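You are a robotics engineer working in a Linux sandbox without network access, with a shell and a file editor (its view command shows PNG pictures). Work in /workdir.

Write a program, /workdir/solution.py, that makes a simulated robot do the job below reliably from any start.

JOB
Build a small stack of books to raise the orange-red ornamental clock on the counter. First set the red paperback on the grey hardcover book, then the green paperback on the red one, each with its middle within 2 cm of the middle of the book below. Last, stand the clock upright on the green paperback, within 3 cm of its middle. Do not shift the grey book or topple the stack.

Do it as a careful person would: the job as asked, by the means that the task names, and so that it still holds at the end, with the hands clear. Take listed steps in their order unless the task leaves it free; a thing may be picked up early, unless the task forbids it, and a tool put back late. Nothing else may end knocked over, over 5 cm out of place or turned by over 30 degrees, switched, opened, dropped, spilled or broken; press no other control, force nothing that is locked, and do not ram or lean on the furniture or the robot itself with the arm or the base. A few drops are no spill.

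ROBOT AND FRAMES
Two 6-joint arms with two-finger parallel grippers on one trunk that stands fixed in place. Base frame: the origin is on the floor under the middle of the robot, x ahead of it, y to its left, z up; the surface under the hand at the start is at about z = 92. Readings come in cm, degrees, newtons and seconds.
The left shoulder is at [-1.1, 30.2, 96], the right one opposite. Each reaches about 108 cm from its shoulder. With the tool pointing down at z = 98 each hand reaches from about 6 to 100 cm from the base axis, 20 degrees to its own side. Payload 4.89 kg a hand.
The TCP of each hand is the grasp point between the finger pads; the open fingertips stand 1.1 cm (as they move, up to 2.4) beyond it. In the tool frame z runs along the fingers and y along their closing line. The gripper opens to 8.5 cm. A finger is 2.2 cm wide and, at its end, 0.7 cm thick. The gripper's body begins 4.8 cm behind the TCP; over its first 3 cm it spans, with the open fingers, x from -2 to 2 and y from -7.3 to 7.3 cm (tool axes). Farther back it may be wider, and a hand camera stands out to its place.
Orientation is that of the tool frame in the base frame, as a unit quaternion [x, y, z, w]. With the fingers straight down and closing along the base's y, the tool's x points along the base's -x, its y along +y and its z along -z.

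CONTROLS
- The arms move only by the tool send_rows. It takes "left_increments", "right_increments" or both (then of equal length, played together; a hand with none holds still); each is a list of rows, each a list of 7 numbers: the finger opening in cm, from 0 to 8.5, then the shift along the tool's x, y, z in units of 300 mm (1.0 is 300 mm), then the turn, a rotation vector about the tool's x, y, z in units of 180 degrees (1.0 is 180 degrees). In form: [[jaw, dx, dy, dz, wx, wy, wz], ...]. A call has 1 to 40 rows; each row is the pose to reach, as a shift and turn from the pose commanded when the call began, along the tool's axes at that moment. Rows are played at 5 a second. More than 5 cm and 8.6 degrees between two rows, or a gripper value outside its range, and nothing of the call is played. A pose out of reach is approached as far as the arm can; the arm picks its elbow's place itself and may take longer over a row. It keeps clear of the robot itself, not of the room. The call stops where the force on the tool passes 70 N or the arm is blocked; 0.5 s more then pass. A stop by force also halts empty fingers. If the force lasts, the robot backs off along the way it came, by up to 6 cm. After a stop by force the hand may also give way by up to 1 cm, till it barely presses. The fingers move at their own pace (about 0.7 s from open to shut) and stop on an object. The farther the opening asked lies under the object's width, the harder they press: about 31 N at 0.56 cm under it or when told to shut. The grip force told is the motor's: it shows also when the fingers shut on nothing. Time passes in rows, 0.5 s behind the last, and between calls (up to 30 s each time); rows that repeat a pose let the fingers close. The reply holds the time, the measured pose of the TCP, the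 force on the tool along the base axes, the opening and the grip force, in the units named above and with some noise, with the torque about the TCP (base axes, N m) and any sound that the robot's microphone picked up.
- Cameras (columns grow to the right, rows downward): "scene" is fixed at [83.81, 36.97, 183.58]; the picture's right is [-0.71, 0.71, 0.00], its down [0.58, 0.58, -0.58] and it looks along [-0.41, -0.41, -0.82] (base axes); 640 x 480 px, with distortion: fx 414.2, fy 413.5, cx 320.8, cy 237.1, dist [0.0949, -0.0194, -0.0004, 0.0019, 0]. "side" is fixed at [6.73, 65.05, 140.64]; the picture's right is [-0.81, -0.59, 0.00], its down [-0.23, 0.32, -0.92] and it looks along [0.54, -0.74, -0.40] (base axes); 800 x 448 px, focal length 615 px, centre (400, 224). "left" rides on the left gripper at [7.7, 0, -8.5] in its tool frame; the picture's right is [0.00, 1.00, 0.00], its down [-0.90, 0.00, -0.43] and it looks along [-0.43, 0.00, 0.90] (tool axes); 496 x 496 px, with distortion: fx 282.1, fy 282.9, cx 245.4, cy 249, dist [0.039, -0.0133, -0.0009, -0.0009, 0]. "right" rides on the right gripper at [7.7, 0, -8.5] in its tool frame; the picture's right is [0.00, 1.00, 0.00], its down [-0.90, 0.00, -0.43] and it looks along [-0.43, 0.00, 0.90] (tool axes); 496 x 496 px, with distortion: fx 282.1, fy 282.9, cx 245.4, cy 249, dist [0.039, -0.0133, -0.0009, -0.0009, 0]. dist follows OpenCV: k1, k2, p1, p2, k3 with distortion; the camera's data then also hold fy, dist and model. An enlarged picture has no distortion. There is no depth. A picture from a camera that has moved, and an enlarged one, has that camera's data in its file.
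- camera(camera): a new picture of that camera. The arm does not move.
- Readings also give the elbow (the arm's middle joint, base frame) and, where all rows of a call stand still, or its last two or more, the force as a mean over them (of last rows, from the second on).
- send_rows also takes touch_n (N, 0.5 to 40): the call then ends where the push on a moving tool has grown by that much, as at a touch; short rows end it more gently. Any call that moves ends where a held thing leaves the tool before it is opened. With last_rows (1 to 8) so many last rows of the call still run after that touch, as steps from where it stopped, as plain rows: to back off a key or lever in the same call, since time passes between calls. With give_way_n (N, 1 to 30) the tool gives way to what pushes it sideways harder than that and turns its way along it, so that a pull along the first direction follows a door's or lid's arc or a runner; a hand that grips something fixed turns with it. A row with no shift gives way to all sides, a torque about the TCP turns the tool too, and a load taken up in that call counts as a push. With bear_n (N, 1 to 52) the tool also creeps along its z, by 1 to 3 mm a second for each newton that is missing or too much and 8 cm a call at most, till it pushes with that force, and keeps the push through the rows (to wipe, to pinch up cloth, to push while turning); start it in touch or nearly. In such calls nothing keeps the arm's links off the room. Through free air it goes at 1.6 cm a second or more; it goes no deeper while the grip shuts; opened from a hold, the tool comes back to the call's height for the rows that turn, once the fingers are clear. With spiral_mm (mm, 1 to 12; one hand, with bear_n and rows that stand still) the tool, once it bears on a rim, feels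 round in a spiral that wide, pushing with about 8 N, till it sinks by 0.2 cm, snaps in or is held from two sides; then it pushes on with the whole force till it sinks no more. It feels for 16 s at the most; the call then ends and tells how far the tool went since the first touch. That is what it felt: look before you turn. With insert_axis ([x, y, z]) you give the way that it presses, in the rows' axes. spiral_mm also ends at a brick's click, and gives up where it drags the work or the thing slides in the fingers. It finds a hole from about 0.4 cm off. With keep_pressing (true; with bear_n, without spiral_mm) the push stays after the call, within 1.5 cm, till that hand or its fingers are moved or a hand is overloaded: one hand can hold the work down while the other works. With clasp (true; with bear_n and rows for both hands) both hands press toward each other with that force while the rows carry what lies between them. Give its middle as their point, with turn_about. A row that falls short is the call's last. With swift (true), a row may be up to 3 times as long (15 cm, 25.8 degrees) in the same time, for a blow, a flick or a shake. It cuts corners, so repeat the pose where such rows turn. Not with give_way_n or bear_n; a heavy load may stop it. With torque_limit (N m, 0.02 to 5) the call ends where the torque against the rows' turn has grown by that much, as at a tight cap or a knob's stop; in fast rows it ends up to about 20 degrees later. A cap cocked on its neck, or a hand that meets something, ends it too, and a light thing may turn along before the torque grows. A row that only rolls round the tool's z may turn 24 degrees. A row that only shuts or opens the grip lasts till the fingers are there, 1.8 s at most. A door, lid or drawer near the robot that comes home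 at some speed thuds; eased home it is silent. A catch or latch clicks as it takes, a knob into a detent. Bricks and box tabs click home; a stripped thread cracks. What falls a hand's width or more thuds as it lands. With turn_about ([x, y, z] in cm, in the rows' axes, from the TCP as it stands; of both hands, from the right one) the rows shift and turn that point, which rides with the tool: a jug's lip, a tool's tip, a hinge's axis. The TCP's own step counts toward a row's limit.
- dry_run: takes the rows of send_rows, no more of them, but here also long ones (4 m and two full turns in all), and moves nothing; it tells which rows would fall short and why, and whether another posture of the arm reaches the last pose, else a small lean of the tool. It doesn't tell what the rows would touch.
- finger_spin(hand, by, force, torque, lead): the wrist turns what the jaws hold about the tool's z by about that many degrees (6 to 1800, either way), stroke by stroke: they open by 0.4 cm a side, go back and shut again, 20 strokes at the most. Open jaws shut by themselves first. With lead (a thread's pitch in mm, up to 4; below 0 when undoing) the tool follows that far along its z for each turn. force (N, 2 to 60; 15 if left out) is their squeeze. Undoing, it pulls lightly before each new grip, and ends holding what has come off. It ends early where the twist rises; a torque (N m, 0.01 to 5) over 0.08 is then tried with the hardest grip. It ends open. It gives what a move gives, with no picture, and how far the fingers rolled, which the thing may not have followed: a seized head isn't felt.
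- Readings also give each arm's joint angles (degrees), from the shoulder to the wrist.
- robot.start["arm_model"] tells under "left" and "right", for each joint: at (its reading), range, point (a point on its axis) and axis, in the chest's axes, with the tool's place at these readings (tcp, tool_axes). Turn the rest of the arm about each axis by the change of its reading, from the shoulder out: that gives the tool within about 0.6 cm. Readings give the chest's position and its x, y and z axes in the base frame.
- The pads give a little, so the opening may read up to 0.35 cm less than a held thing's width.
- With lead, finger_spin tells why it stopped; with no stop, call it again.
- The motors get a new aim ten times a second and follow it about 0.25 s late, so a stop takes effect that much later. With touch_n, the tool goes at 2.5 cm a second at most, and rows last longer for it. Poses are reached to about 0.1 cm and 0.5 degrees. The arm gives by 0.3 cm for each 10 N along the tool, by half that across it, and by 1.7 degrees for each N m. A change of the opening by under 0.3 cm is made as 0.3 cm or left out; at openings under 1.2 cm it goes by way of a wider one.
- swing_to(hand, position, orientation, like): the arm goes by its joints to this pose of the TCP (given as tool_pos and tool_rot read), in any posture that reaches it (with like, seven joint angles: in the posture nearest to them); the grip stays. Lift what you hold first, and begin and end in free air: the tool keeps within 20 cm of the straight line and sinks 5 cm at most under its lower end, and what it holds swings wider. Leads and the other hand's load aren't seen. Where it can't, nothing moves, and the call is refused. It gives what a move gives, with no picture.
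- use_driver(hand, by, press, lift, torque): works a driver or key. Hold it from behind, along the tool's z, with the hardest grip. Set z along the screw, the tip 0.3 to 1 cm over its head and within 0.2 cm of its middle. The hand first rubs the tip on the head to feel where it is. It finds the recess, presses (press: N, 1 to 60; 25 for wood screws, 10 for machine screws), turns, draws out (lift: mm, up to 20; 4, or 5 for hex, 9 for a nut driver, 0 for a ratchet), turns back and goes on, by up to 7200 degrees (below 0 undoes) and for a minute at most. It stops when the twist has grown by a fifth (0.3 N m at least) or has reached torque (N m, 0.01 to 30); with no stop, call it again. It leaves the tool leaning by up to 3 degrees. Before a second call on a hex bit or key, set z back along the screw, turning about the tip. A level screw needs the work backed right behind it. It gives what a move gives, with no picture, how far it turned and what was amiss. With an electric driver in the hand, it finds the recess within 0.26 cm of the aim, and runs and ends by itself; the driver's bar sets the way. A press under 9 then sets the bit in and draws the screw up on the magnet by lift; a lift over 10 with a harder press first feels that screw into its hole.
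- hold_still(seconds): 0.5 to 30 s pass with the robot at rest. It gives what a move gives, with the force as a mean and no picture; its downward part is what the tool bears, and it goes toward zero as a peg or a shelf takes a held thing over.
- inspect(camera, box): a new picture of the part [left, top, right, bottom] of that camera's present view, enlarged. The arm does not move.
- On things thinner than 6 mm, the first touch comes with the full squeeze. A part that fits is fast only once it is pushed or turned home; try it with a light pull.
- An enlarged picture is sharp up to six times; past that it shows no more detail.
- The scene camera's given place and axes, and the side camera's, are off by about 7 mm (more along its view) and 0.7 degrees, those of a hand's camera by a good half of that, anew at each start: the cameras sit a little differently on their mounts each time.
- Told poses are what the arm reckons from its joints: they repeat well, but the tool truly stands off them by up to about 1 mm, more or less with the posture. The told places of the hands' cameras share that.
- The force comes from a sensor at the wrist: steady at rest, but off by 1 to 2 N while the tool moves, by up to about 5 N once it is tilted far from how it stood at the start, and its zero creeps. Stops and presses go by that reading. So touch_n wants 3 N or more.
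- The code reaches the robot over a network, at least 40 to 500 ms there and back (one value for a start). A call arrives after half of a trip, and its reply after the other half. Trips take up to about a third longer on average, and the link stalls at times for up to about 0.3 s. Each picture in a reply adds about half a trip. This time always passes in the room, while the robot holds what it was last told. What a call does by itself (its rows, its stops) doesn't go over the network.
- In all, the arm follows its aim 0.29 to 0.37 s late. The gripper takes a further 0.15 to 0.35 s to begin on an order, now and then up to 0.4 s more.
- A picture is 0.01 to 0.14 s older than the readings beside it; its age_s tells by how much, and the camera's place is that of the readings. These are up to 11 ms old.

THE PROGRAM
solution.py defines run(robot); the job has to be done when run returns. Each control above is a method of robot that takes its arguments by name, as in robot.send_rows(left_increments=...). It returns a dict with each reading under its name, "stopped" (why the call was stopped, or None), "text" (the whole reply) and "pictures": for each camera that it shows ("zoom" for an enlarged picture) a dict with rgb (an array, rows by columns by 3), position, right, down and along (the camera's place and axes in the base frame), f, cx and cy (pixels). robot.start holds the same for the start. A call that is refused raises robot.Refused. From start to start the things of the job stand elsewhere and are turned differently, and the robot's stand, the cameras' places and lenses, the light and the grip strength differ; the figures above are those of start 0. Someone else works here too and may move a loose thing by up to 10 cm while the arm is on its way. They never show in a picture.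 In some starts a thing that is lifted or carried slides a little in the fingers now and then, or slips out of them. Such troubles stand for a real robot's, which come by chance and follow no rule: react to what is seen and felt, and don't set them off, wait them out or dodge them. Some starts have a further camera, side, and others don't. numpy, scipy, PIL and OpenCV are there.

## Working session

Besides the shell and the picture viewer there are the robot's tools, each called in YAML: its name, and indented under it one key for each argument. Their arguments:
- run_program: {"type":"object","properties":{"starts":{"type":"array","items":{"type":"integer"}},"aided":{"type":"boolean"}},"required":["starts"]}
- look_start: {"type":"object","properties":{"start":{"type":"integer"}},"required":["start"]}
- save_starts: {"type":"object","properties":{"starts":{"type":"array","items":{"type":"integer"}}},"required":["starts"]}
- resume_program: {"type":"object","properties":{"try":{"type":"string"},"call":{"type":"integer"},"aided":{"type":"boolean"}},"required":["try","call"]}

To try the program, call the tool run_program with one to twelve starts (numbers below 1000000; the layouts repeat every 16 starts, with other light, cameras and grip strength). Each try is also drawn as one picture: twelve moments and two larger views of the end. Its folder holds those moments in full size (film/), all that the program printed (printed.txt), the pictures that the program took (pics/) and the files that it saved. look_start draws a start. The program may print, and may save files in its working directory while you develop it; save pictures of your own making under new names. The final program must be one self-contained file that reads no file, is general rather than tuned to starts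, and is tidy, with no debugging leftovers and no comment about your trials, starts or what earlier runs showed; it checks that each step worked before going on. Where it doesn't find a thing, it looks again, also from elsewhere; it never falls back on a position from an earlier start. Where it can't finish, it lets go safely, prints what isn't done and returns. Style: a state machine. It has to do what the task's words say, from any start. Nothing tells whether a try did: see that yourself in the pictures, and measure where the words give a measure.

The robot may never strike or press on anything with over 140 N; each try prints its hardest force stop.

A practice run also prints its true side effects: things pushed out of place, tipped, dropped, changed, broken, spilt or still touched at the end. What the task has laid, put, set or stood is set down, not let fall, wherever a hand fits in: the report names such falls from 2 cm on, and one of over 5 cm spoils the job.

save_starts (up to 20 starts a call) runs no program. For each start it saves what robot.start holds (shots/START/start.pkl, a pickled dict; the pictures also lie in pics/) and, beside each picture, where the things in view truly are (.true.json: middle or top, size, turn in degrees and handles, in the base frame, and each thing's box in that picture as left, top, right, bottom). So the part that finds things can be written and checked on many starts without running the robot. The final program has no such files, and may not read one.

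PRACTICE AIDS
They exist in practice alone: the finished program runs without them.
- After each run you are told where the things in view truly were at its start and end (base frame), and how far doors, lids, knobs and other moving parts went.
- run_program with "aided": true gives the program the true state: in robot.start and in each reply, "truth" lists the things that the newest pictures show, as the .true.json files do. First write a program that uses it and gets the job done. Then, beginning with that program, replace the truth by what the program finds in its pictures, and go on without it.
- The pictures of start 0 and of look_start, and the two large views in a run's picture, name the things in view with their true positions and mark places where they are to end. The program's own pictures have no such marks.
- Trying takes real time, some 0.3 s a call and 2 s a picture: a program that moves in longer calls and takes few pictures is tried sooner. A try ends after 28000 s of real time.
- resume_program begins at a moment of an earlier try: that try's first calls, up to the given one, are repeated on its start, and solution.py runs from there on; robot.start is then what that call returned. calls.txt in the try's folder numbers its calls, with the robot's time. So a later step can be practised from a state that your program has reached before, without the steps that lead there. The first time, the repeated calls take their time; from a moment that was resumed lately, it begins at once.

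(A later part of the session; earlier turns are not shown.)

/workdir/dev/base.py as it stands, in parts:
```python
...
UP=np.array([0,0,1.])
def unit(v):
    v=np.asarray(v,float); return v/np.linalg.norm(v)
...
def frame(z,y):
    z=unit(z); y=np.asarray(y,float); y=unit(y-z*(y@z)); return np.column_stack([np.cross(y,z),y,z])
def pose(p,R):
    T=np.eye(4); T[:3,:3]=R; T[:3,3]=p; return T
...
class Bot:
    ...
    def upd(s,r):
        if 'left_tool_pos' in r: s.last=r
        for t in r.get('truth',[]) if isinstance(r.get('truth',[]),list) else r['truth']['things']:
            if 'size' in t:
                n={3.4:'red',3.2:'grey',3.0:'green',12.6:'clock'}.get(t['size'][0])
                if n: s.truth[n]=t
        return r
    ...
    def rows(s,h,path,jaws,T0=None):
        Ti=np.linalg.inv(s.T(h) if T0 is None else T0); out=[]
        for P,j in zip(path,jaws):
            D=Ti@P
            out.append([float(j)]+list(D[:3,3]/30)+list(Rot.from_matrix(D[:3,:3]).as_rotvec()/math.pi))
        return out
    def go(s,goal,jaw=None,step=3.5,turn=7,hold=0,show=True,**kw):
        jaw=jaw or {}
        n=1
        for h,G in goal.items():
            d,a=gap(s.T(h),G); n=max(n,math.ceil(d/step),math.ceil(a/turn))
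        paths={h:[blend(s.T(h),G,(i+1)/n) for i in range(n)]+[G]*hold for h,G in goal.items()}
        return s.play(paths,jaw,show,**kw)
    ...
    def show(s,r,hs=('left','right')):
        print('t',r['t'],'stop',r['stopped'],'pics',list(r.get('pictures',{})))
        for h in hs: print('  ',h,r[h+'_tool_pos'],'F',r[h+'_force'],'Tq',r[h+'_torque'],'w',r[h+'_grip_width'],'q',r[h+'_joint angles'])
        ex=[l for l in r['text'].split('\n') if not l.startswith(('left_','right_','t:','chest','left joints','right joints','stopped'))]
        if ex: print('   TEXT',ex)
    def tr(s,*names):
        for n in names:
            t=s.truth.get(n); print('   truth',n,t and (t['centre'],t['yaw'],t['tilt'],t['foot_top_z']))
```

run_program:
  starts: [1]
  aided: true

```text
start 1: the program ran to its end; ended at 45 s after 31 calls; force stops 0; side effects: none; picture: runs/004_start1/film.png
truly, at the start (base frame, cm): paperback middle [48.5, -34.2, 100.7], turned 0.0 degrees; book middle [48.7, -4.0, 93.6], turned -180.0 degrees; paperback middle [58.7, 18.0, 93.5], turned 178.0 degrees; ceramic clock middle [79.5, -21.6, 101.3], turned -108.0 degrees
truly, at the end (base frame, cm): paperback middle [48.5, -34.2, 100.7], turned 0.0 degrees; book middle [48.7, -4.0, 93.6], turned -180.0 degrees; paperback middle [57.1, 13.3, 93.5], turned -84.0 degrees; ceramic clock middle [79.5, -21.6, 101.3], turned -108.0 degrees; detergent drawer middle [31.6, 7.6, 78.8], slid to 0.0 (shut 0.0, open 15.0); galley light switch middle [93.3, 4.5, 111.5], turned to 6.0 degrees (shut -6.0, open 6.0)
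truly, parts that move: galley faucet lever turns from 0 (shut) to 45 (open) degrees: 0 at the start, 0 to 0 on the way, 0 at the end; galley light switch turns from -6 (shut) to 6 (open) degrees: 6 at the start, 6 to 6 on the way, 6 at the end; detergent drawer slides from 0 (shut) to 150 (open) mm: 0 at the start, 0 to 0 on the way, 0 at the end
F [-1.1, 1.1, -0.1] Tq [-0.13, -0.12, 0.1] w 8.51 q [-9.6, 12.3, 0.0, 110.8, 116.7, 60.5, -103.4]
   right [58.49, 10.81, 94.01] F [0.2, -0.3, -0.2] Tq [0.03, 0.03, 0.01] w 8.51 q [26.2, 30.5, 0.0, 90.6, 136.1, 63.6, -58.1]
t 27.0 stop None pics []
   left [59.03, 24.94, 94.04] F [-0.1, 13.4, 0.1] Tq [0.03, -0.16, 0.2] w 8.55 q [-9.1, 12.4, 0.0, 110.8, 117.2, 60.7, -102.6]
   right [58.49, 11.06, 94.01] F [-2.4, -15.0, -0.5] Tq [0.08, 0.04, 0.06] w 8.55 q [26.4, 30.7, 0.0, 90.2, 136.0, 63.6, -58.0]
   truth green ([58.8, 18.0, 93.5], -63.0, 90, [92.0, 95.0])
t 29.6 stop None pics []
   left [59.03, 24.92, 99.98] F [1.7, 15.5, -2.0] Tq [-0.06, -0.06, 0.14] w 8.55 q [-9.1, 8.3, 0.0, 105.9, 108.2, 60.7, -102.5]
   right [58.5, 11.03, 99.95] F [-2.7, -15.5, -2.1] Tq [0.07, -0.02, 0.07] w 8.55 q [26.4, 27.1, 0.0, 86.3, 128.3, 63.6, -58.1]
   truth green ([58.8, 18.0, 99.4], 82.0, 90, [97.9, 101.0])
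t 36.2 stop None pics []
   left [48.64, -1.08, 100.1] F [-0.8, 1.3, 0.4] Tq [-0.13, -0.09, 0.08] w 8.51 q [21.0, 9.5, 0.0, 109.1, 129.5, 61.7, -68.3]
   right [48.48, -6.9, 99.96] F [-0.1, -0.7, 0.0] Tq [0.06, 0.02, 0.01] w 8.51 q [12.2, 2.5, 0.0, 116.5, 126.9, 60.5, -73.7]
   truth green ([57.1, 13.3, 93.5], -84.0, 90, [92.0, 95.0])
t 40.2 stop stopped in row 7 (left hand): the force on the tool changed by as much as was asked (hand on the other arm); the commanded pose now lies on the row's line, as far along as the tool got pics []
   left [48.6, -2.52, 99.12] F [-0.3, 1.2, 1.5] Tq [-0.02, -0.03, 0.04] w 8.51 q [22.5, 11.4, 0.0, 108.7, 131.7, 61.9, -66.7]
   right [48.5, -5.39, 98.94] F [-1.1, -1.4, -0.7] Tq [0.02, -0.11, 0.0] w 8.51 q [14.0, 4.5, 0.0, 116.4, 129.7, 60.8, -71.7]
   truth green ([57.1, 13.3, 93.5], -84.0, 90, [92.0, 95.0])
   truth grey ([48.7, -4.0, 93.6], -180.0, 90, [92.0, 95.2])
t 42.6 stop None pics []
   left [48.7, -0.58, 99.16] F [-1.3, 0.4, 0.4] Tq [0.01, -0.15, 0.11] w 8.51 q [20.5, 9.8, 0.0, 110.3, 130.7, 61.5, -69.0]
   right [48.38, -7.38, 98.99] F [0.2, -0.3, -0.4] Tq [0.04, 0.08, 0.02] w 8.51 q [11.7, 2.8, 0.0, 117.8, 128.2, 60.4, -74.4]
t 44.6 stop None pics []
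   left [48.66, -0.5, 114.1] F [-0.3, -0.2, 0.0] Tq [0.03, -0.03, 0.03] w 8.51 q [20.5, 3.0, 0.0, 94.7, 108.3, 61.6, -68.9]
   right [48.41, -7.34, 114.01] F [-0.4, -0.5, -0.5] Tq [0.07, -0.04, -0.02] w 8.51 q [11.7, -4.1, 0.0, 101.2, 104.8, 60.5, -74.3]
   truth green ([57.1, 13.3, 93.5], -84.0, 90, [92.0, 95.0])
   truth grey ([48.7, -4.0, 93.6], -180.0, 90, [92.0, 95.2])
```

```bash
cd /workdir/runs/004_start1; cut -c1-200 printed.txt | head -48; ls film pics
```

```text
every row is in reach
t 4.0 stop None pics []
   left [58.96, 27.03, 105.92] F [-0.7, 0.6, 0.5] Tq [-0.03, -0.09, 0.07] w 8.51 q [-11.5, 5.3, 0.0, 99.7, 97.3, 60.6, -105.7]
every row is in reach
t 8.3 stop None pics []
   right [58.33, 9.04, 105.93] F [-0.5, 0.0, -0.3] Tq [0.01, -0.06, -0.02] w 8.51 q [25.0, 22.4, 0.0, 83.6, 120.5, 63.7, -59.7]
   truth green ([58.7, 18.0, 93.5], 178.0, 90, [92.0, 95.0])
t 10.3 stop None pics []
   left [59.0, 26.92, 95.83] F [-0.4, 1.2, 0.1] Tq [-0.13, -0.05, 0.06] w 8.51 q [-11.3, 11.0, 0.0, 109.0, 111.9, 60.9, -105.4]
   right [58.45, 9.07, 95.9] F [-0.1, -0.7, -0.2] Tq [0.09, 0.01, 0.02] w 8.51 q [25.0, 27.7, 0.0, 91.7, 134.2, 63.6, -59.6]
t 14.2 stop stopped in row 15 (left hand): the force on the tool changed by as much as was asked; the commanded pose now lies on the row's line, as far along as the tool got pics []
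   left [58.99, 27.01, 93.5] F [-1.4, 0.6, 1.4] Tq [-0.01, -0.18, 0.12] w 8.51 q [-11.4, 12.6, 0.0, 110.9, 115.6, 60.9, -105.4]
t 15.4 stop None pics []
   left [59.01, 25.99, 94.03] F [-0.2, 1.2, 0.5] Tq [-0.1, -0.01, 0.03] w 8.51 q [-10.2, 12.2, 0.0, 110.9, 116.5, 61.0, -104.0]
t 19.2 stop stopped in row 15 (right hand): the force on the tool changed by as much as was asked; the commanded pose now lies on the row's line, as far along as the tool got pics []
   right [58.43, 9.04, 93.42] F [0.2, -0.6, 1.3] Tq [0.03, 0.02, 0.03] w 8.51 q [25.0, 29.4, 0.0, 93.2, 137.3, 63.6, -59.6]
t 20.4 stop None pics []
   right [58.37, 9.97, 93.99] F [-0.2, -0.4, -0.2] Tq [0.05, 0.0, 0.0] w 8.51 q [25.7, 29.7, 0.0, 91.9, 136.6, 63.8, -58.8]
   truth green ([58.7, 18.0, 93.5], 178.0, 90, [92.0, 95.0])
t 23.8 stop None pics []
   left [58.97, 25.23, 93.98] F [-1.1, 1.1, -0.1] Tq [-0.13, -0.12, 0.1] w 8.51 q [-9.6, 12.3, 0.0, 110.8, 116.7, 60.5, -103.4]
   right [58.49, 10.81, 94.01] F [0.2, -0.3, -0.2] Tq [0.03, 0.03, 0.01] w 8.51 q [26.2, 30.5, 0.0, 90.6, 136.1, 63.6, -58.1]
t 27.0 stop None pics []
   left [59.03, 24.94, 94.04] F [-0.1, 13.4, 0.1] Tq [0.03, -0.16, 0.2] w 8.55 q [-9.1, 12.4, 0.0, 110.8, 117.2, 60.7, -102.6]
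   right [58.49, 11.06, 94.01] F [-2.4, -15.0, -0.5] Tq [0.08, 0.04, 0.06] w 8.55 q [26.4, 30.7, 0.0, 90.2, 136.0, 63.6, -58.0]
   truth green ([58.8, 18.0, 93.5], -63.0, 90, [92.0, 95.0])
t 29.6 stop None pics []
   left [59.03, 24.92, 99.98] F [1.7, 15.5, -2.0] Tq [-0.06, -0.06, 0.14] w 8.55 q [-9.1, 8.3, 0.0, 105.9, 108.2, 60.7, -102.5]
   right [58.5, 11.03, 99.95] F [-2.7, -15.5, -2.1] Tq [0.07, -0.02, 0.07] w 8.55 q [26.4, 27.1, 0.0, 86.3, 128.3, 63.6, -58.1]
   truth green ([58.8, 18.0, 99.4], 82.0, 90, [97.9, 101.0])
t 36.2 stop None pics []
   left [48.64, -1.08, 100.1] F [-0.8, 1.3, 0.4] Tq [-0.13, -0.09, 0.08] w 8.51 q [21.0, 9.5, 0.0, 109.1, 129.5, 61.7, -68.3]
   right [48.48, -6.9, 99.96] F [-0.1, -0.7, 0.0] Tq [0.06, 0.02, 0.01] w 8.51 q [12.2, 2.5, 0.0, 116.5, 126.9, 60.5, -73.7]
   truth green ([57.1, 13.3, 93.5], -84.0, 90, [92.0, 95.0])
t 40.2 stop stopped in row 7 (left hand): the force on the tool changed by as much as was asked (hand on the other arm); the commanded pose now lies on the row's line, as far along as the tool got pic
   left [48.6, -2.52, 99.12] F [-0.3, 1.2, 1.5] Tq [-0.02, -0.03, 0.04] w 8.51 q [22.5, 11.4, 0.0, 108.7, 131.7, 61.9, -66.7]
   right [48.5, -5.39, 98.94] F [-1.1, -1.4, -0.7] Tq [0.02, -0.11, 0.0] w 8.51 q [14.0, 4.5, 0.0, 116.4, 129.7, 60.8, -71.7]
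   truth green ([57.1, 13.3, 93.5], -84.0, 90, [92.0, 95.0])
   truth grey ([48.7, -4.0, 93.6], -180.0, 90, [92.0, 95.2])
t 42.6 stop None pics []
   left [48.7, -0.58, 99.16] F [-1.3, 0.4, 0.4] Tq [0.01, -0.15, 0.11] w 8.51 q [20.5, 9.8, 0.0, 110.3, 130.7, 61.5, -69.0]
   right [48.38, -7.38, 98.99] F [0.2, -0.3, -0.4] Tq [0.04, 0.08, 0.02] w 8.51 q [11.7, 2.8, 0.0, 117.8, 128.2, 60.4, -74.4]
t 44.6 stop None pics []
   left [48.66, -0.5, 114.1] F [-0.3, -0.2, 0.0] Tq [0.03, -0.03, 0.03] w 8.51 q [20.5, 3.0, 0.0, 94.7, 108.3, 61.6, -68.9]
   right [48.41, -7.34, 114.01] F [-0.4, -0.5, -0.5] Tq [0.07, -0.04, -0.02] w 8.51 q [11.7, -4.1, 0.0, 101.2, 104.8, 60.5, -74.3]
   truth green ([57.1, 13.3, 93.5], -84.0, 90, [92.0, 95.0])
   truth grey ([48.7, -4.0, 93.6], -180.0, 90, [92.0, 95.2])
film:
00_0s.png
01_8s.png
02_9s.png
03_14s.png
04_19s.png
05_21s.png
06_30s.png
07_36s.png
08_36s.png
09_41s.png
10_45s.png
11_45s.png

pics:
000_left.json
000_left.png
000_right.json
000_right.png
000_scene.json
000_scene.png
000_side.json
000_side.png
006_scene.json
006_scene.png
014_scene.json
014_scene.png
015_side.json
015_side.png
016_left.json
016_left.png
017_right.json
017_right.png
022_scene.json
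022_scene.png
023_side.json
023_side.png
024_left.json
024_left.png
025_right.json
025_right.png
028_scene.json
028_scene.png
029_side.json
029_side.png
030_left.json
030_left.png
031_right.json
031_right.png
033_scene.json
033_scene.png
036_scene.json
036_scene.png
```

View /workdir/runs/004_start1/film.png

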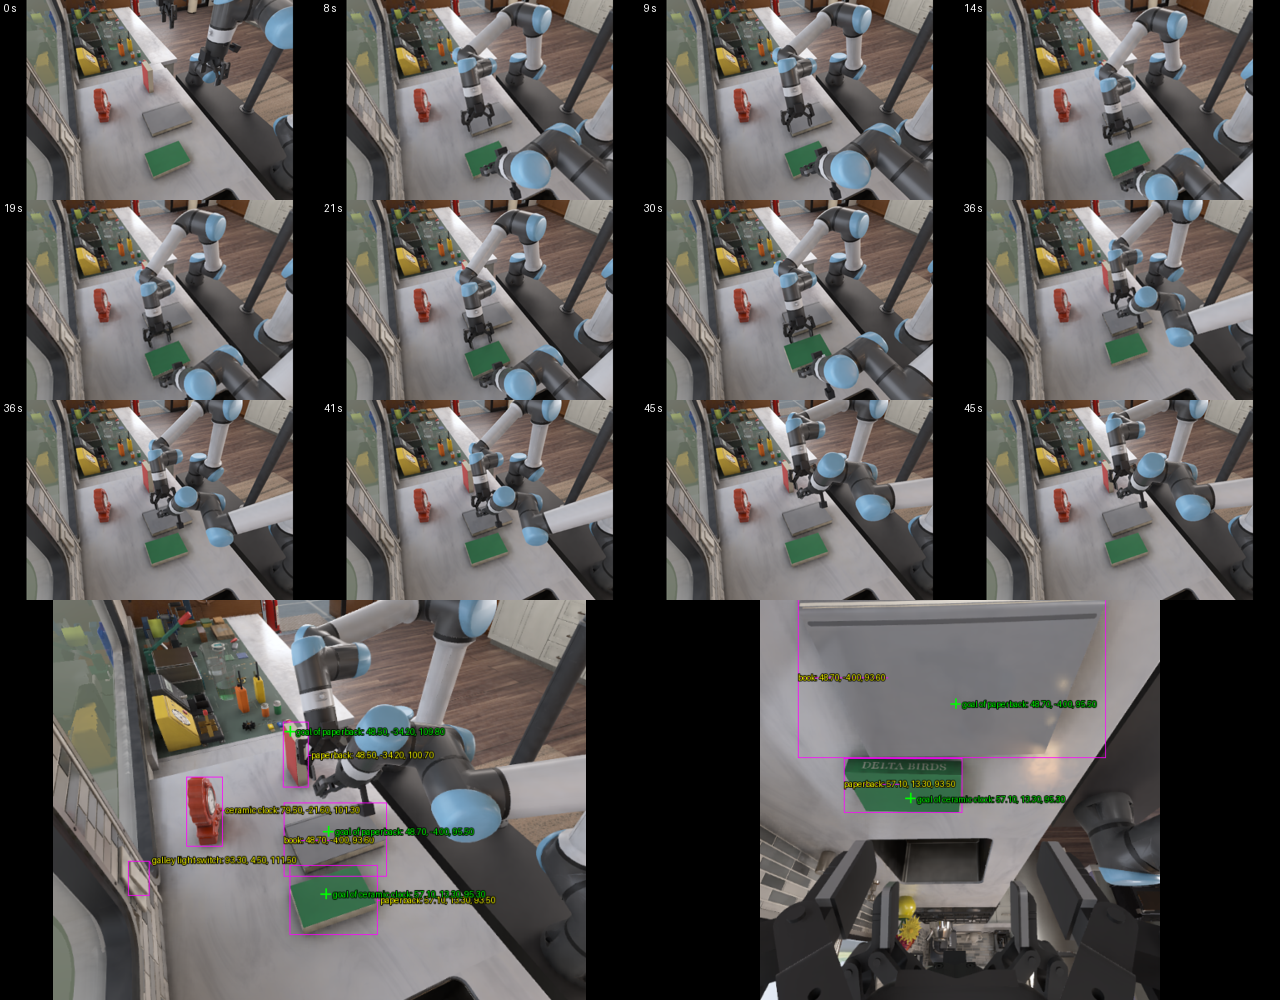

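```bash
cd /workdir; cat runs/004_start1/calls.txt | sed -n 14,24p; cd dev; cat > e2.py <<'E'
def run(robot):
    b=Bot(robot)
    def sh(d): 
        o={}
        for h in('left','right'):
            T=b.T(h); T[:3,3]+=d; o[h]=T
        return o
    b.show(robot.start)
    d=np.array([-10,-22,0.])
    for i in range(4):
        b.go(sh(d/4),step=0.5,hold=2,bear_n=25,clasp=True)
        b.upd(robot.camera(camera='scene'));b.tr('green')
E
cat base.py e2.py > ../solution.py
```

```text
14 22.1 s camera
15 23.8 s send_rows
16 27.0 s send_rows
17 29.6 s send_rows
18 29.9 s camera
19 30.3 s camera
20 30.7 s camera
21 31.2 s camera
22 36.2 s send_rows
23 36.5 s camera
24 37.0 s camera
```

resume_program:
  try: "004_start1"
  call: 21
  aided: true

```text
start 1: the program ran to its end; ended at 49 s after 8 calls; force stops 0; side effects: book g3 is still touched; picture: runs/005_start1/film.png
truly, at the start (base frame, cm): paperback middle [48.5, -34.2, 100.7], turned 0.0 degrees; book middle [48.7, -4.0, 93.6], turned -180.0 degrees; paperback middle [58.7, 18.0, 93.5], turned 178.0 degrees; ceramic clock middle [79.5, -21.6, 101.3], turned -108.0 degrees
truly, at the end (base frame, cm): paperback middle [48.5, -34.2, 100.7], turned 0.0 degrees; book middle [48.7, -4.0, 93.6], turned -180.0 degrees; paperback middle [48.8, -3.9, 99.4], turned 90.0 degrees; ceramic clock middle [79.5, -21.6, 101.3], turned -108.0 degrees; detergent drawer middle [31.6, 7.6, 78.8], slid to 0.0 (shut 0.0, open 15.0); wash temperature dial middle [25.6, -22.1, 81.9], turned to -60.0 degrees (shut -60.0, open 60.0); wash program dial middle [25.4, -35.0, 79.7], turned to 0.0 degrees (shut 0.0, open 260.0)
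truly, parts that move: galley faucet lever turns from 0 (shut) to 45 (open) degrees: 0 at the start, 0 to 0 on the way, 0 at the end; galley light switch turns from -6 (shut) to 6 (open) degrees: 6 at the start, 6 to 6 on the way, 6 at the end; detergent drawer slides from 0 (shut) to 150 (open) mm: 0 at the start, 0 to 0 on the way, 0 at the end; wash temperature dial turns from -60 (shut) to 60 (open) degrees: -60 at the start, -60 to -60 on the way, -60 at the end; wash program dial turns from 0 (shut) to 260 (open) degrees: 0 at the start, 0 to 0 on the way, 0 at the end
t 31.2 stop None pics ['right']
   left [59.02, 24.92, 100.0] F [1.3, 15.6, -1.8] Tq [-0.05, -0.11, 0.17] w 8.55 q [-9.1, 8.3, 0.0, 105.9, 108.2, 60.7, -102.5]
   right [58.5, 11.03, 99.98] F [-2.9, -15.4, -1.7] Tq [0.03, -0.03, 0.06] w 8.55 q [26.4, 27.1, 0.0, 86.3, 128.3, 63.6, -58.1]
   TEXT ['taken']
t 35.4 stop None pics []
   left [56.57, 19.45, 100.11] F [1.9, 25.8, -0.5] Tq [0.0, -0.05, 0.13] w 8.55 q [-3.2, 6.4, 0.0, 108.7, 112.6, 60.5, -95.7]
   right [56.06, 5.58, 99.9] F [-3.1, -25.2, -1.8] Tq [-0.04, -0.06, 0.08] w 8.55 q [22.9, 20.3, 0.0, 95.8, 129.3, 63.0, -61.9]
   truth green ([56.3, 12.5, 99.5], 86.0, 90, [97.9, 101.1])
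t 39.9 stop None pics []
   left [54.08, 13.93, 100.11] F [1.1, 25.3, -0.8] Tq [0.0, -0.14, 0.01] w 8.55 q [3.3, 5.5, 0.0, 110.7, 117.2, 60.6, -88.3]
   right [53.53, 0.06, 99.86] F [-1.5, -24.1, -2.4] Tq [-0.09, 0.14, 0.14] w 8.55 q [18.6, 13.5, 0.0, 104.4, 128.9, 62.1, -66.7]
   truth green ([53.8, 7.0, 99.4], 92.0, 90, [97.8, 101.1])
t 44.3 stop None pics []
   left [51.57, 8.44, 100.2] F [1.6, 25.9, 0.0] Tq [0.06, -0.07, -0.04] w 8.55 q [10.0, 5.5, 0.0, 111.6, 121.9, 60.9, -80.6]
   right [51.01, -5.44, 99.81] F [-1.7, -25.7, -2.2] Tq [-0.05, 0.11, 0.13] w 8.55 q [13.5, 6.7, 0.0, 111.9, 126.9, 61.2, -72.4]
   truth green ([51.3, 1.5, 99.4], 90.0, 90, [97.7, 101.1])
t 48.8 stop None pics []
   left [49.02, 2.95, 100.26] F [0.5, 25.4, 0.2] Tq [0.03, -0.15, 0.02] w 8.55 q [16.9, 6.5, 0.0, 111.4, 126.3, 61.7, -72.8]
   right [48.48, -10.89, 99.7] F [-1.8, -25.0, -2.6] Tq [-0.09, 0.06, 0.09] w 8.55 q [7.5, -0.1, 0.0, 118.5, 123.3, 60.6, -79.2]
   truth green ([48.8, -3.9, 99.4], 90.0, 90, [97.6, 101.2])
```

```bash
cd /workdir/dev; cat >> base.py <<'E'
CAM_P=np.array([7.7,0,-8.5]); CAM_R=np.column_stack([[0,1,0],[-0.9016,0,-0.4326],[-0.4326,0,0.9016]])
def cam_pose(eye,target,right):
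    a=unit(np.array(target,float)-eye); r=np.array(right,float); r=unit(r-a*(r@a)); C=np.column_stack([r,np.cross(a,r),a])
    R=C@CAM_R.T
    R=Rot.from_matrix(R).as_matrix()
    return pose(np.array(eye,float)-R@CAM_P,R)
E
cat > e3.py <<'E'
def run(robot):
    b=Bot(robot)
    c=np.array(b.truth['clock']['centre'])
    def tryto(h,T,**k):
        t=robot.dry_run(**{h+'_increments':b.rows(h,[T],[8.5])})['text']; print(t)
        if t.startswith('every'): b.go({h:T},**k); return True
    b.go({'left':pose([35,35,130],b.T('left')[:3,:3])})
    for eye,tg in (([58,-20,125],c+[8,0,0]),([62,-18,112],c+[2,0,-5]),([72,-5,125],c+[2,0,-6]),([72,-48,125],c+[2,0,-6]),([74,-26,135],c+[-6,0,-9])):
        eye=np.array(eye,float); a=tg-eye
        if tryto('right',cam_pose(eye,tg,np.cross(UP,a))):
            b.upd(robot.camera(camera='right')); b.upd(robot.camera(camera='side'))
    b.go({'right':pose([60,-10,112],frame(-UP,[1,0,0]))})
    for j in (8.5,6.5,4.5,3.0,0):
        b.go({'right':b.T('right')},jaw={'right':j},hold=3)
        robot.camera(camera='side'); robot.camera(camera='scene'); robot.camera(camera='right')
E
cat base.py e3.py > ../solution.py
```

```text
(no output)
```

run_program:
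  starts: [5]
  aided: true

```text
start 5: the program ran to its end; ended at 35 s after 39 calls; force stops 0; side effects: none; picture: runs/006_start5/film.png
truly, at the start (base frame, cm): paperback middle [41.5, -36.6, 100.7], turned 0.0 degrees; book middle [48.8, 1.0, 93.6], turned -180.0 degrees; paperback middle [58.7, 23.0, 93.5], turned 178.0 degrees; ceramic clock middle [89.5, -26.2, 101.3], turned -108.0 degrees
truly, at the end (base frame, cm): paperback middle [41.5, -36.6, 100.7], turned 0.0 degrees; book middle [48.8, 1.0, 93.6], turned -180.0 degrees; paperback middle [58.7, 23.0, 93.5], turned 178.0 degrees; ceramic clock middle [89.5, -26.2, 101.3], turned -108.0 degrees; galley light switch middle [93.3, 9.5, 111.5], turned to 6.0 degrees (shut -6.0, open 6.0)
truly, parts that move: galley light switch turns from -6 (shut) to 6 (open) degrees: 6 at the start, 6 to 6 on the way, 6 at the end; tester plus contact arm turns from 0 (shut) to 100 (open) degrees: 100 at the start, 100 to 100 on the way, 100 at the end
t 2.6 stop None pics []
   left [34.93, 34.97, 129.99] F [-0.2, 0.1, 0.2] Tq [-0.01, -0.03, -0.02] w 8.51 q [-13.2, -24.4, 0.0, 84.6, 60.4, 89.8, -13.2]
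every row is in reach
t 4.9 stop None pics []
   right [68.99, -21.7, 122.17] F [-0.8, -0.4, 0.7] Tq [0.01, -0.08, 0.06] w 8.51 q [9.9, 7.1, 0.0, 84.5, 123.6, 100.1, 15.9]
every row is in reach
t 7.6 stop None pics []
   right [72.93, -21.12, 109.87] F [-0.4, -0.6, 1.4] Tq [0.06, 0.05, 0.07] w 8.51 q [12.0, 15.9, 0.0, 94.1, 144.1, 106.6, 22.3]
every row is in reach
t 10.5 stop None pics []
   right [78.73, -12.3, 119.39] F [-1.0, -0.6, 0.1] Tq [0.07, -0.16, 0.04] w 8.51 q [17.5, 41.6, 0.0, 28.8, 78.4, 106.7, 63.6]
every row is in reach
t 14.9 stop None pics []
   right [78.6, -40.57, 119.45] F [0.0, 0.5, 0.3] Tq [-0.1, 0.03, -0.01] w 8.51 q [-15.2, 24.3, 0.0, 56.8, 90.0, 73.0, -62.0]
right hand would fall short: row 1 (row 1: joint 3 at its end (1 is at the shoulder); short by 5.8 cm and 22.0 degrees; no clear posture reaches the last pose from here; it does with the tool turned by [-1.0, -30.0, 0.0] degrees about the base axes)
t 20.6 stop None pics []
   right [60.04, -10.0, 112.0] F [0.4, -0.6, 0.3] Tq [0.08, 0.07, 0.0] w 8.51 q [18.4, 16.8, 0.0, 73.8, 90.3, 90.1, 108.2]
t 22.3 stop None pics []
   right [60.05, -10.01, 111.99] F [0.3, -0.4, 0.1] Tq [0.06, 0.07, 0.01] w 8.51 q [18.4, 16.8, 0.0, 73.9, 90.5, 90.2, 108.2]
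t 25.3 stop None pics []
   right [60.05, -10.01, 111.99] F [0.5, -0.3, 0.2] Tq [0.06, 0.11, 0.01] w 6.52 q [18.4, 16.8, 0.0, 73.9, 90.5, 90.2, 108.2]
t 28.3 stop None pics []
   right [60.05, -10.01, 111.99] F [0.6, -0.6, 0.2] Tq [0.09, 0.11, 0.01] w 4.51 q [18.4, 16.8, 0.0, 73.9, 90.5, 90.2, 108.2]
t 31.3 stop None pics []
   right [60.05, -10.01, 111.99] F [0.4, -0.4, 0.3] Tq [0.05, 0.1, 0.02] w 3.0 q [18.4, 16.8, 0.0, 73.9, 90.5, 90.2, 108.3]
t 34.5 stop None pics []
   right [60.04, -10.01, 111.99] F [0.5, -0.5, 0.1] Tq [0.09, 0.11, 0.01] w 0.0 q [18.4, 16.8, 0.0, 73.9, 90.5, 90.2, 108.3]
```

```bash
cd /workdir/dev; cat > mont.py <<'E'
import sys
from PIL import Image
def mont(files,cols,out,scale=1):
    ims=[Image.open(f).convert('RGB') if isinstance(f,str) else f for f in files]
    w=max(i.width for i in ims); h=max(i.height for i in ims); rows=(len(ims)+cols-1)//cols
    M=Image.new('RGB',(w*cols,h*rows))
    for k,i in enumerate(ims): M.paste(i,((k%cols)*w,(k//cols)*h))
    if scale!=1: M=M.resize((int(M.width*scale),int(M.height*scale)),Image.LANCZOS)
    M.save(out)
if __name__=='__main__':
    mont(sys.argv[4:],int(sys.argv[1]),sys.argv[3],float(sys.argv[2]))
E
cd ../runs/006_start5/pics; ls *.png; python3 /workdir/dev/mont.py 3 1 /tmp/a.png $(ls *_right.png | sed -n '2,6p;9p')
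```

```text
000_left.png
000_right.png
000_scene.png
000_side.png
004_right.png
006_side.png
009_right.png
010_side.png
014_right.png
015_side.png
018_right.png
019_side.png
025_side.png
026_scene.png
027_right.png
029_side.png
030_scene.png
031_right.png
033_side.png
034_scene.png
035_right.png
037_side.png
038_scene.png
039_right.png
041_side.png
042_scene.png
043_right.png
```

View /tmp/a.png

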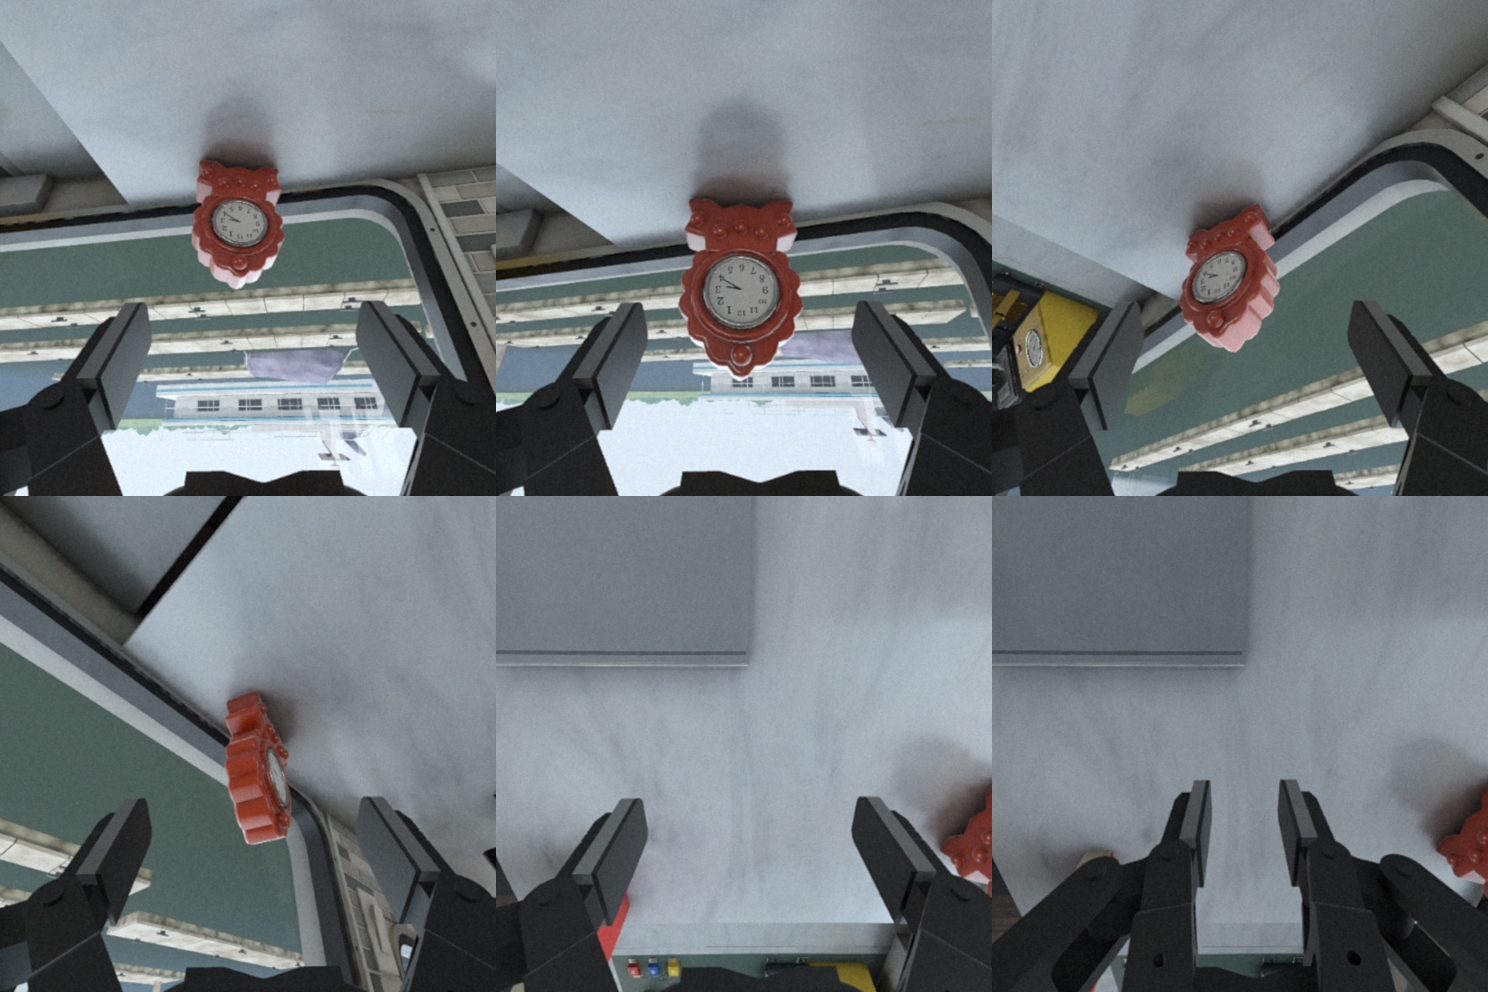

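```bash
cd /workdir/dev; cat > vis.py <<'E'
import json, numpy as np, cv2
from PIL import Image
def load(path):
    d=json.load(open(path.replace('.png','.json')))
    for k in('position','right','down','along'): d[k]=np.array(d[k])
    d['rgb']=np.array(Image.open(path).convert('RGB')); return d
def proj(d,P):
    P=np.asarray(P,float); q=(P-d['position'])@np.column_stack([d['right'],d['down'],d['along']])
    x=q[...,0]/q[...,2]; y=q[...,1]/q[...,2]
    k1,k2,p1,p2,k3=d.get('dist',[0]*5); r=x*x+y*y; s=1+r*(k1+r*(k2+r*k3))
    return np.stack([d['f']*(x*s+2*p1*x*y+p2*(r+2*x*x))+d['cx'],d.get('fy',d['f'])*(y*s+p1*(r+2*y*y)+2*p2*x*y)+d['cy']],-1)
def rect(d,o,a,b,ra,rb,px=20,grid=1):
    A,B=np.meshgrid(np.arange(ra[0],ra[1],1/px),np.arange(rb[1],rb[0],-1/px))
    uv=proj(d,np.array(o)+A[...,None]*np.array(a)+B[...,None]*np.array(b)).astype(np.float32)
    im=cv2.remap(d['rgb'],uv[...,0],uv[...,1],cv2.INTER_CUBIC)
    if grid:
        for i in range(int(ra[0]),int(ra[1])+1):
            if i%grid: continue
            for j in range(int(rb[0]),int(rb[1])+1):
                if j%grid: continue
                cv2.circle(im,(int((i-ra[0])*px),int((rb[1]-j)*px)),2 if (i%(5*grid)==0 and j%(5*grid)==0) else 1,(0,255,0) if i and j else (255,255,0),-1)
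    return Image.fromarray(im)
def ray(d,uv):
    K=np.array([[d['f'],0,d['cx']],[0,d.get('fy',d['f']),d['cy']],[0,0,1]])
    x,y=cv2.undistortPoints(np.array([[uv]],float),K,np.array(d.get('dist',[0]*5),float))[0,0]
    v=d['along']+x*d['right']+y*d['down']; return v/np.linalg.norm(v)
def hit(d,uv,z):
    v=ray(d,uv); return d['position']+v*(z-d['position'][2])/v[2]
E
python3 - <<'E'
from vis import *; from mont import mont
import math
P='../runs/006_start5/pics/'
yaw=math.radians(-108); w=np.array([math.cos(yaw),math.sin(yaw),0]); n=np.array([math.sin(yaw),-math.cos(yaw),0]); print(n)
c=np.array([89.5,-26.2,92])
ims=[rect(load(P+f),c+n*1.5,w,[0,0,1],(-8,8),(-2,21),26) for f in('009_right.png','004_right.png','014_right.png')]
ims+=[rect(load(P+f),c+np.array([0,0,z]),w,n,(-10,10),(-12,10),22) for f,z in(('018_right.png',0),('018_right.png',17),('014_right.png',0))]
mont(ims,3,'/tmp/a.png')
E
```

```text
[-0.95105652  0.30901699  0.        ]
```

View /tmp/a.png

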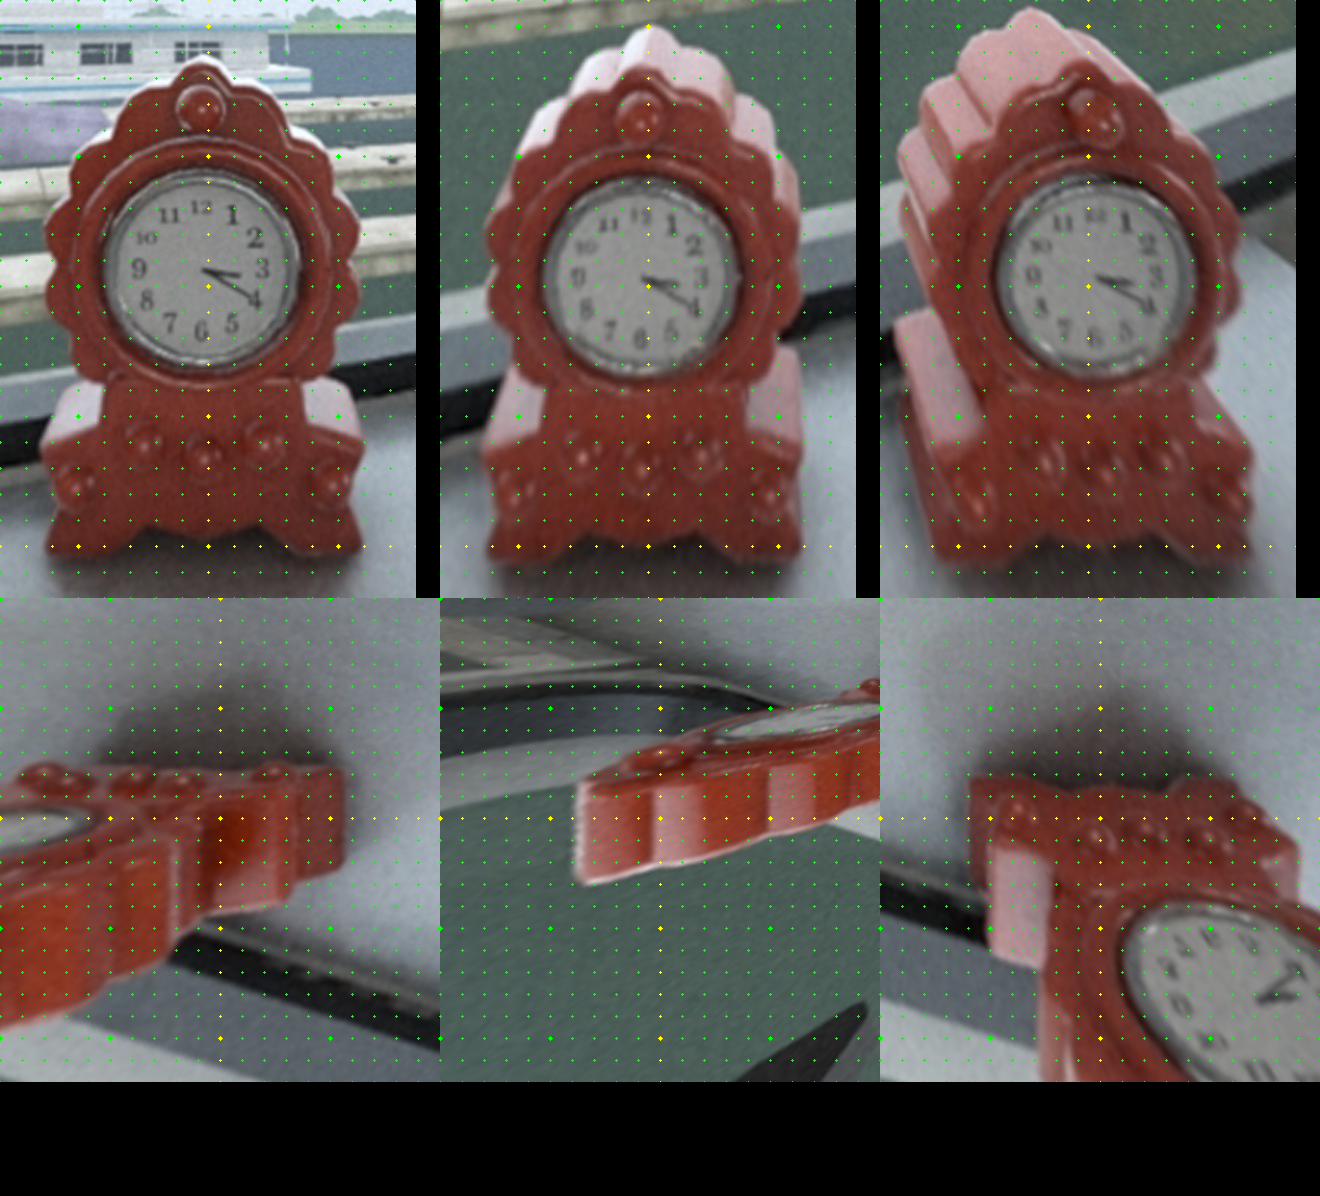

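```bash
cd /workdir/dev; python3 - <<'E'
from vis import *; from mont import mont
P='../runs/006_start5/pics/'
ims=[]
for X in (94,97):
  for f in('009_right.png','014_right.png','000_scene.png'):
    ims.append(rect(load(P+f),[X,-10,92],[0,-1,0],[0,0,1],(-18,12),(-5,18),15))
mont(ims,3,'/tmp/a.png')
ims=[rect(load(P+f),[60.05,-10,112],[1,0,0],[0,0,1],(-10,10),(-4,22),14) for f in ('025_side.png','029_side.png','033_side.png','037_side.png','041_side.png')]
ims+=[rect(load(P+f),[60.05,-10,112],[1,0,0],[0,0,1],(-10,10),(-4,22),14) for f in ('026_scene.png','030_scene.png','034_scene.png','038_scene.png','042_scene.png')]
mont(ims,5,'/tmp/b.png')
print(load(P+'025_side.png')['position'])
E
```

```text
[ -21.82 -104.59  145.83]
```

View /tmp/a.png

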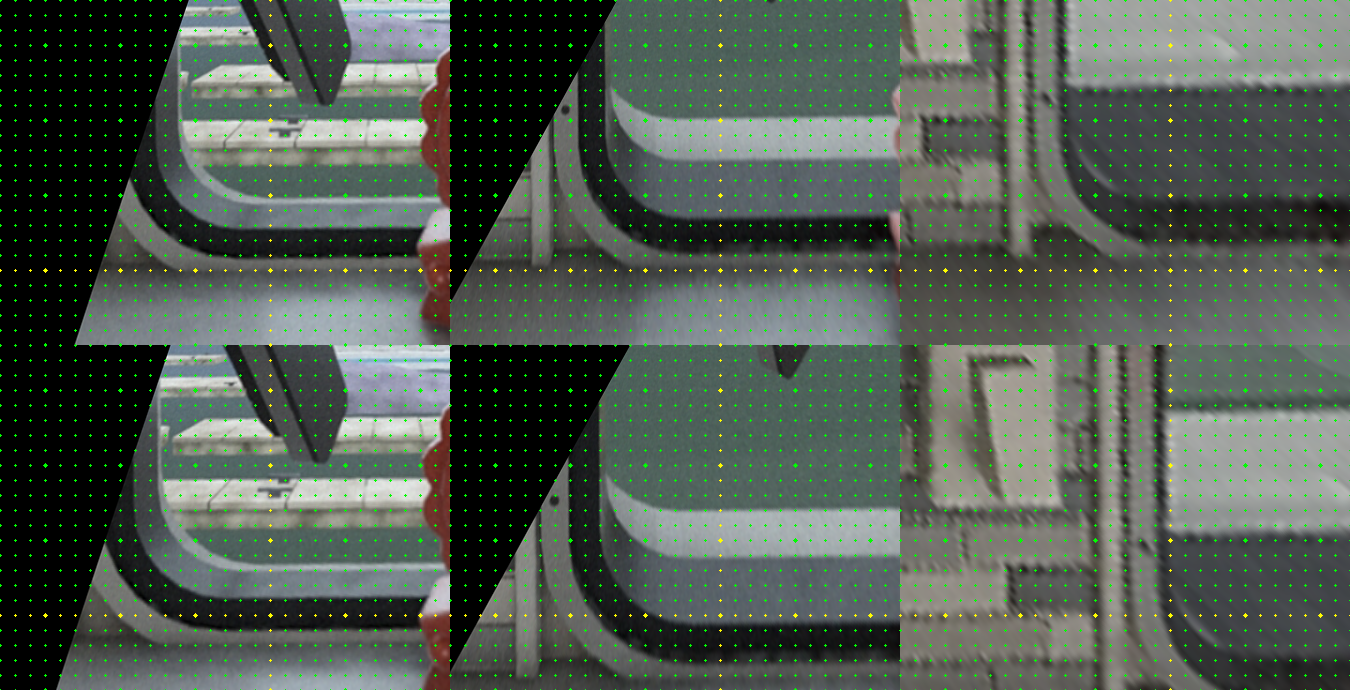

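View /tmp/b.png

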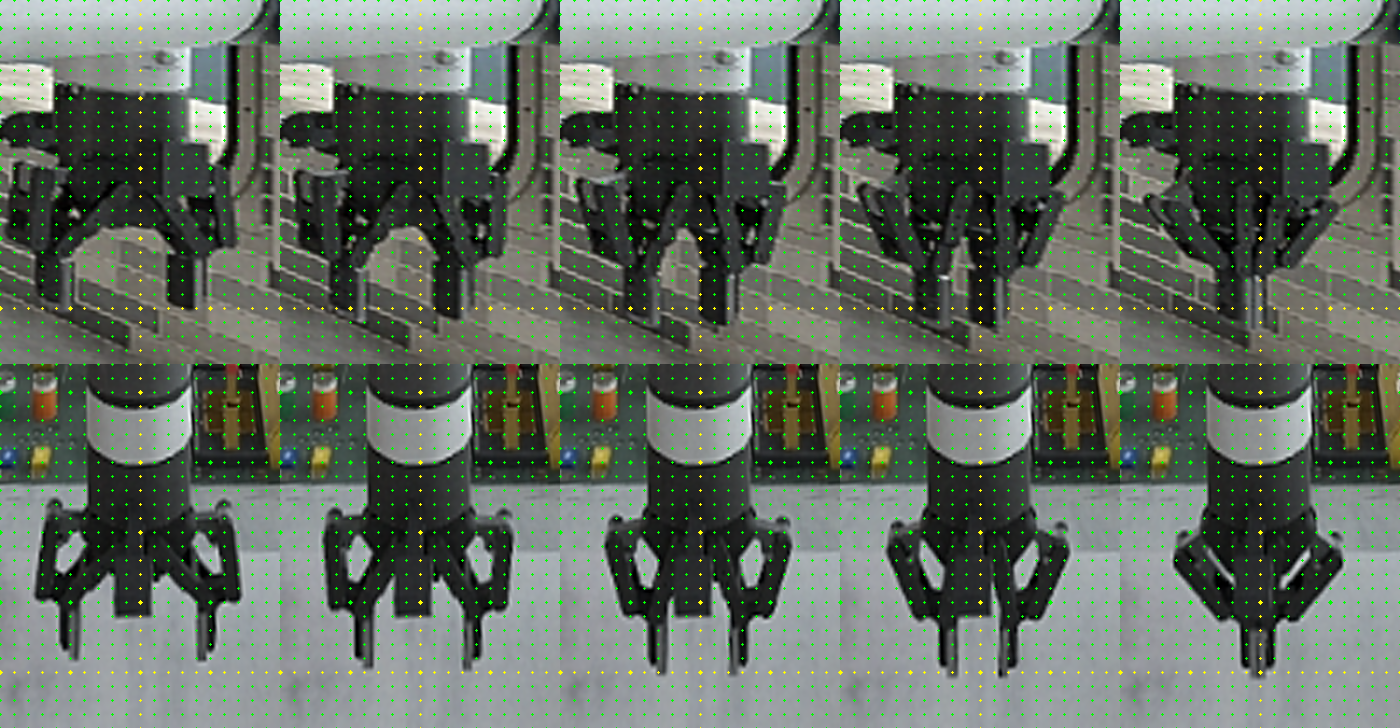

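```bash
cd /workdir/dev; cat > e4.py <<'E'
def run(robot):
    b=Bot(robot); h='right'
    def look(*n):
        b.upd(robot.camera(camera='scene')); b.upd(robot.camera(camera='left')); b.tr(*n)
    b.go({'left':cam_pose([48,32,118],[48,-4,98],[1,0,0])})
    X=np.array([1.,0,0])
    R0=frame(-UP,X)
    c=np.array(b.truth['red']['centre'])
    b.go({h:pose(c+UP*14,R0)})
    look('red'); c=np.array(b.truth['red']['centre'])
    b.go({h:pose(c+UP*14,R0)})
    depth=1.0
    b.go({h:pose(c+UP*(8.75-depth),R0)},step=1,touch_n=5)
    b.go({h:b.T(h)},jaw={h:0},hold=1)
    b.go({h:pose(c+UP*(8.75-depth+5),R0)},step=1,hold=3)
    look('red','grey')
    G=np.array(b.truth['grey']['centre'])+UP*1.6
    E=G+X*8.75
    def held(t,up):
        t=math.radians(t); z=X*math.cos(t)-UP*math.sin(t); y=X*math.sin(t)+UP*math.cos(t)
        return pose(E+UP*up-z*(17.5-depth)+y*1.7,frame(z,y))
    b.go({h:held(35,3)},step=2,turn=5,hold=2)
    look('red')
    b.go({h:held(35,-1)},step=0.2,touch_n=3)
    look('red')
    b.go({h:b.T(h)},jaw={h:6},hold=3)
    look('red')
    def rest(a,ins,t,jaw=6):
        a=math.radians(a); N=E-X*17.5*math.cos(a)+UP*17.5*math.sin(a)
        t=math.radians(t); z=X*math.cos(t)-UP*math.sin(t); y=X*math.sin(t)+UP*math.cos(t)
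        return pose(N+z*(ins-1.8)+y*jaw/2,frame(z,y))
    for a,ins,t in((25,2.8,38),(15,2.6,40),(10,2.2,40),(7,1.4,40),(4.5,0.7,40),(2.8,0,40),(2.8,-2,40)):
        b.go({h:rest(a,ins,t)},step=0.5,hold=1)
        look('red','grey')
    T=b.T(h); T[:3,3]+=[-2,0,20]; b.go({h:T})
    c=np.array(b.truth['clock']['centre']); yaw=math.radians(b.truth['clock']['yaw'])
    w=np.array([math.cos(yaw),math.sin(yaw),0]); n=np.cross(w,UP)
    b.go({h:pose([55,-20,125],frame(-UP,-n))},jaw={h:7.5})
    b.go({h:pose(c+UP*14,frame(-UP,-n))})
    look('clock');c=np.array(b.truth['clock']['centre'])
    b.go({h:pose(c+UP*14,frame(-UP,-n))})
    robot.camera(camera='right')
    b.go({h:pose(c+UP*6.3,frame(-UP,-n))},step=1,touch_n=5)
    b.go({h:b.T(h)},jaw={h:0},hold=1)
    look('clock');robot.camera(camera='right')
    b.go({h:pose(c+UP*9.3,frame(-UP,-n))},step=1,hold=3)
    look('clock')
    b.go({h:pose(c+UP*16.3-X*10,frame(-UP,-n))},step=1,hold=3)
    look('clock')
    r=np.array(b.truth['red']['centre'])
    b.go({h:pose(r+UP*(1.7+15.6+2),frame(-UP,-n))},step=2,hold=3)
    look('clock')
    b.go({h:pose(r+UP*(1.7+15.6-1),frame(-UP,-n))},step=0.2,touch_n=4)
    b.go({h:b.T(h)},jaw={h:7.5},hold=1)
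    T=b.T(h); T[:3,3]+=[0,0,12]; b.go({h:T})
    look('clock','red','grey')
E
cat base.py e4.py > ../solution.py
```

```text
(no output)
```

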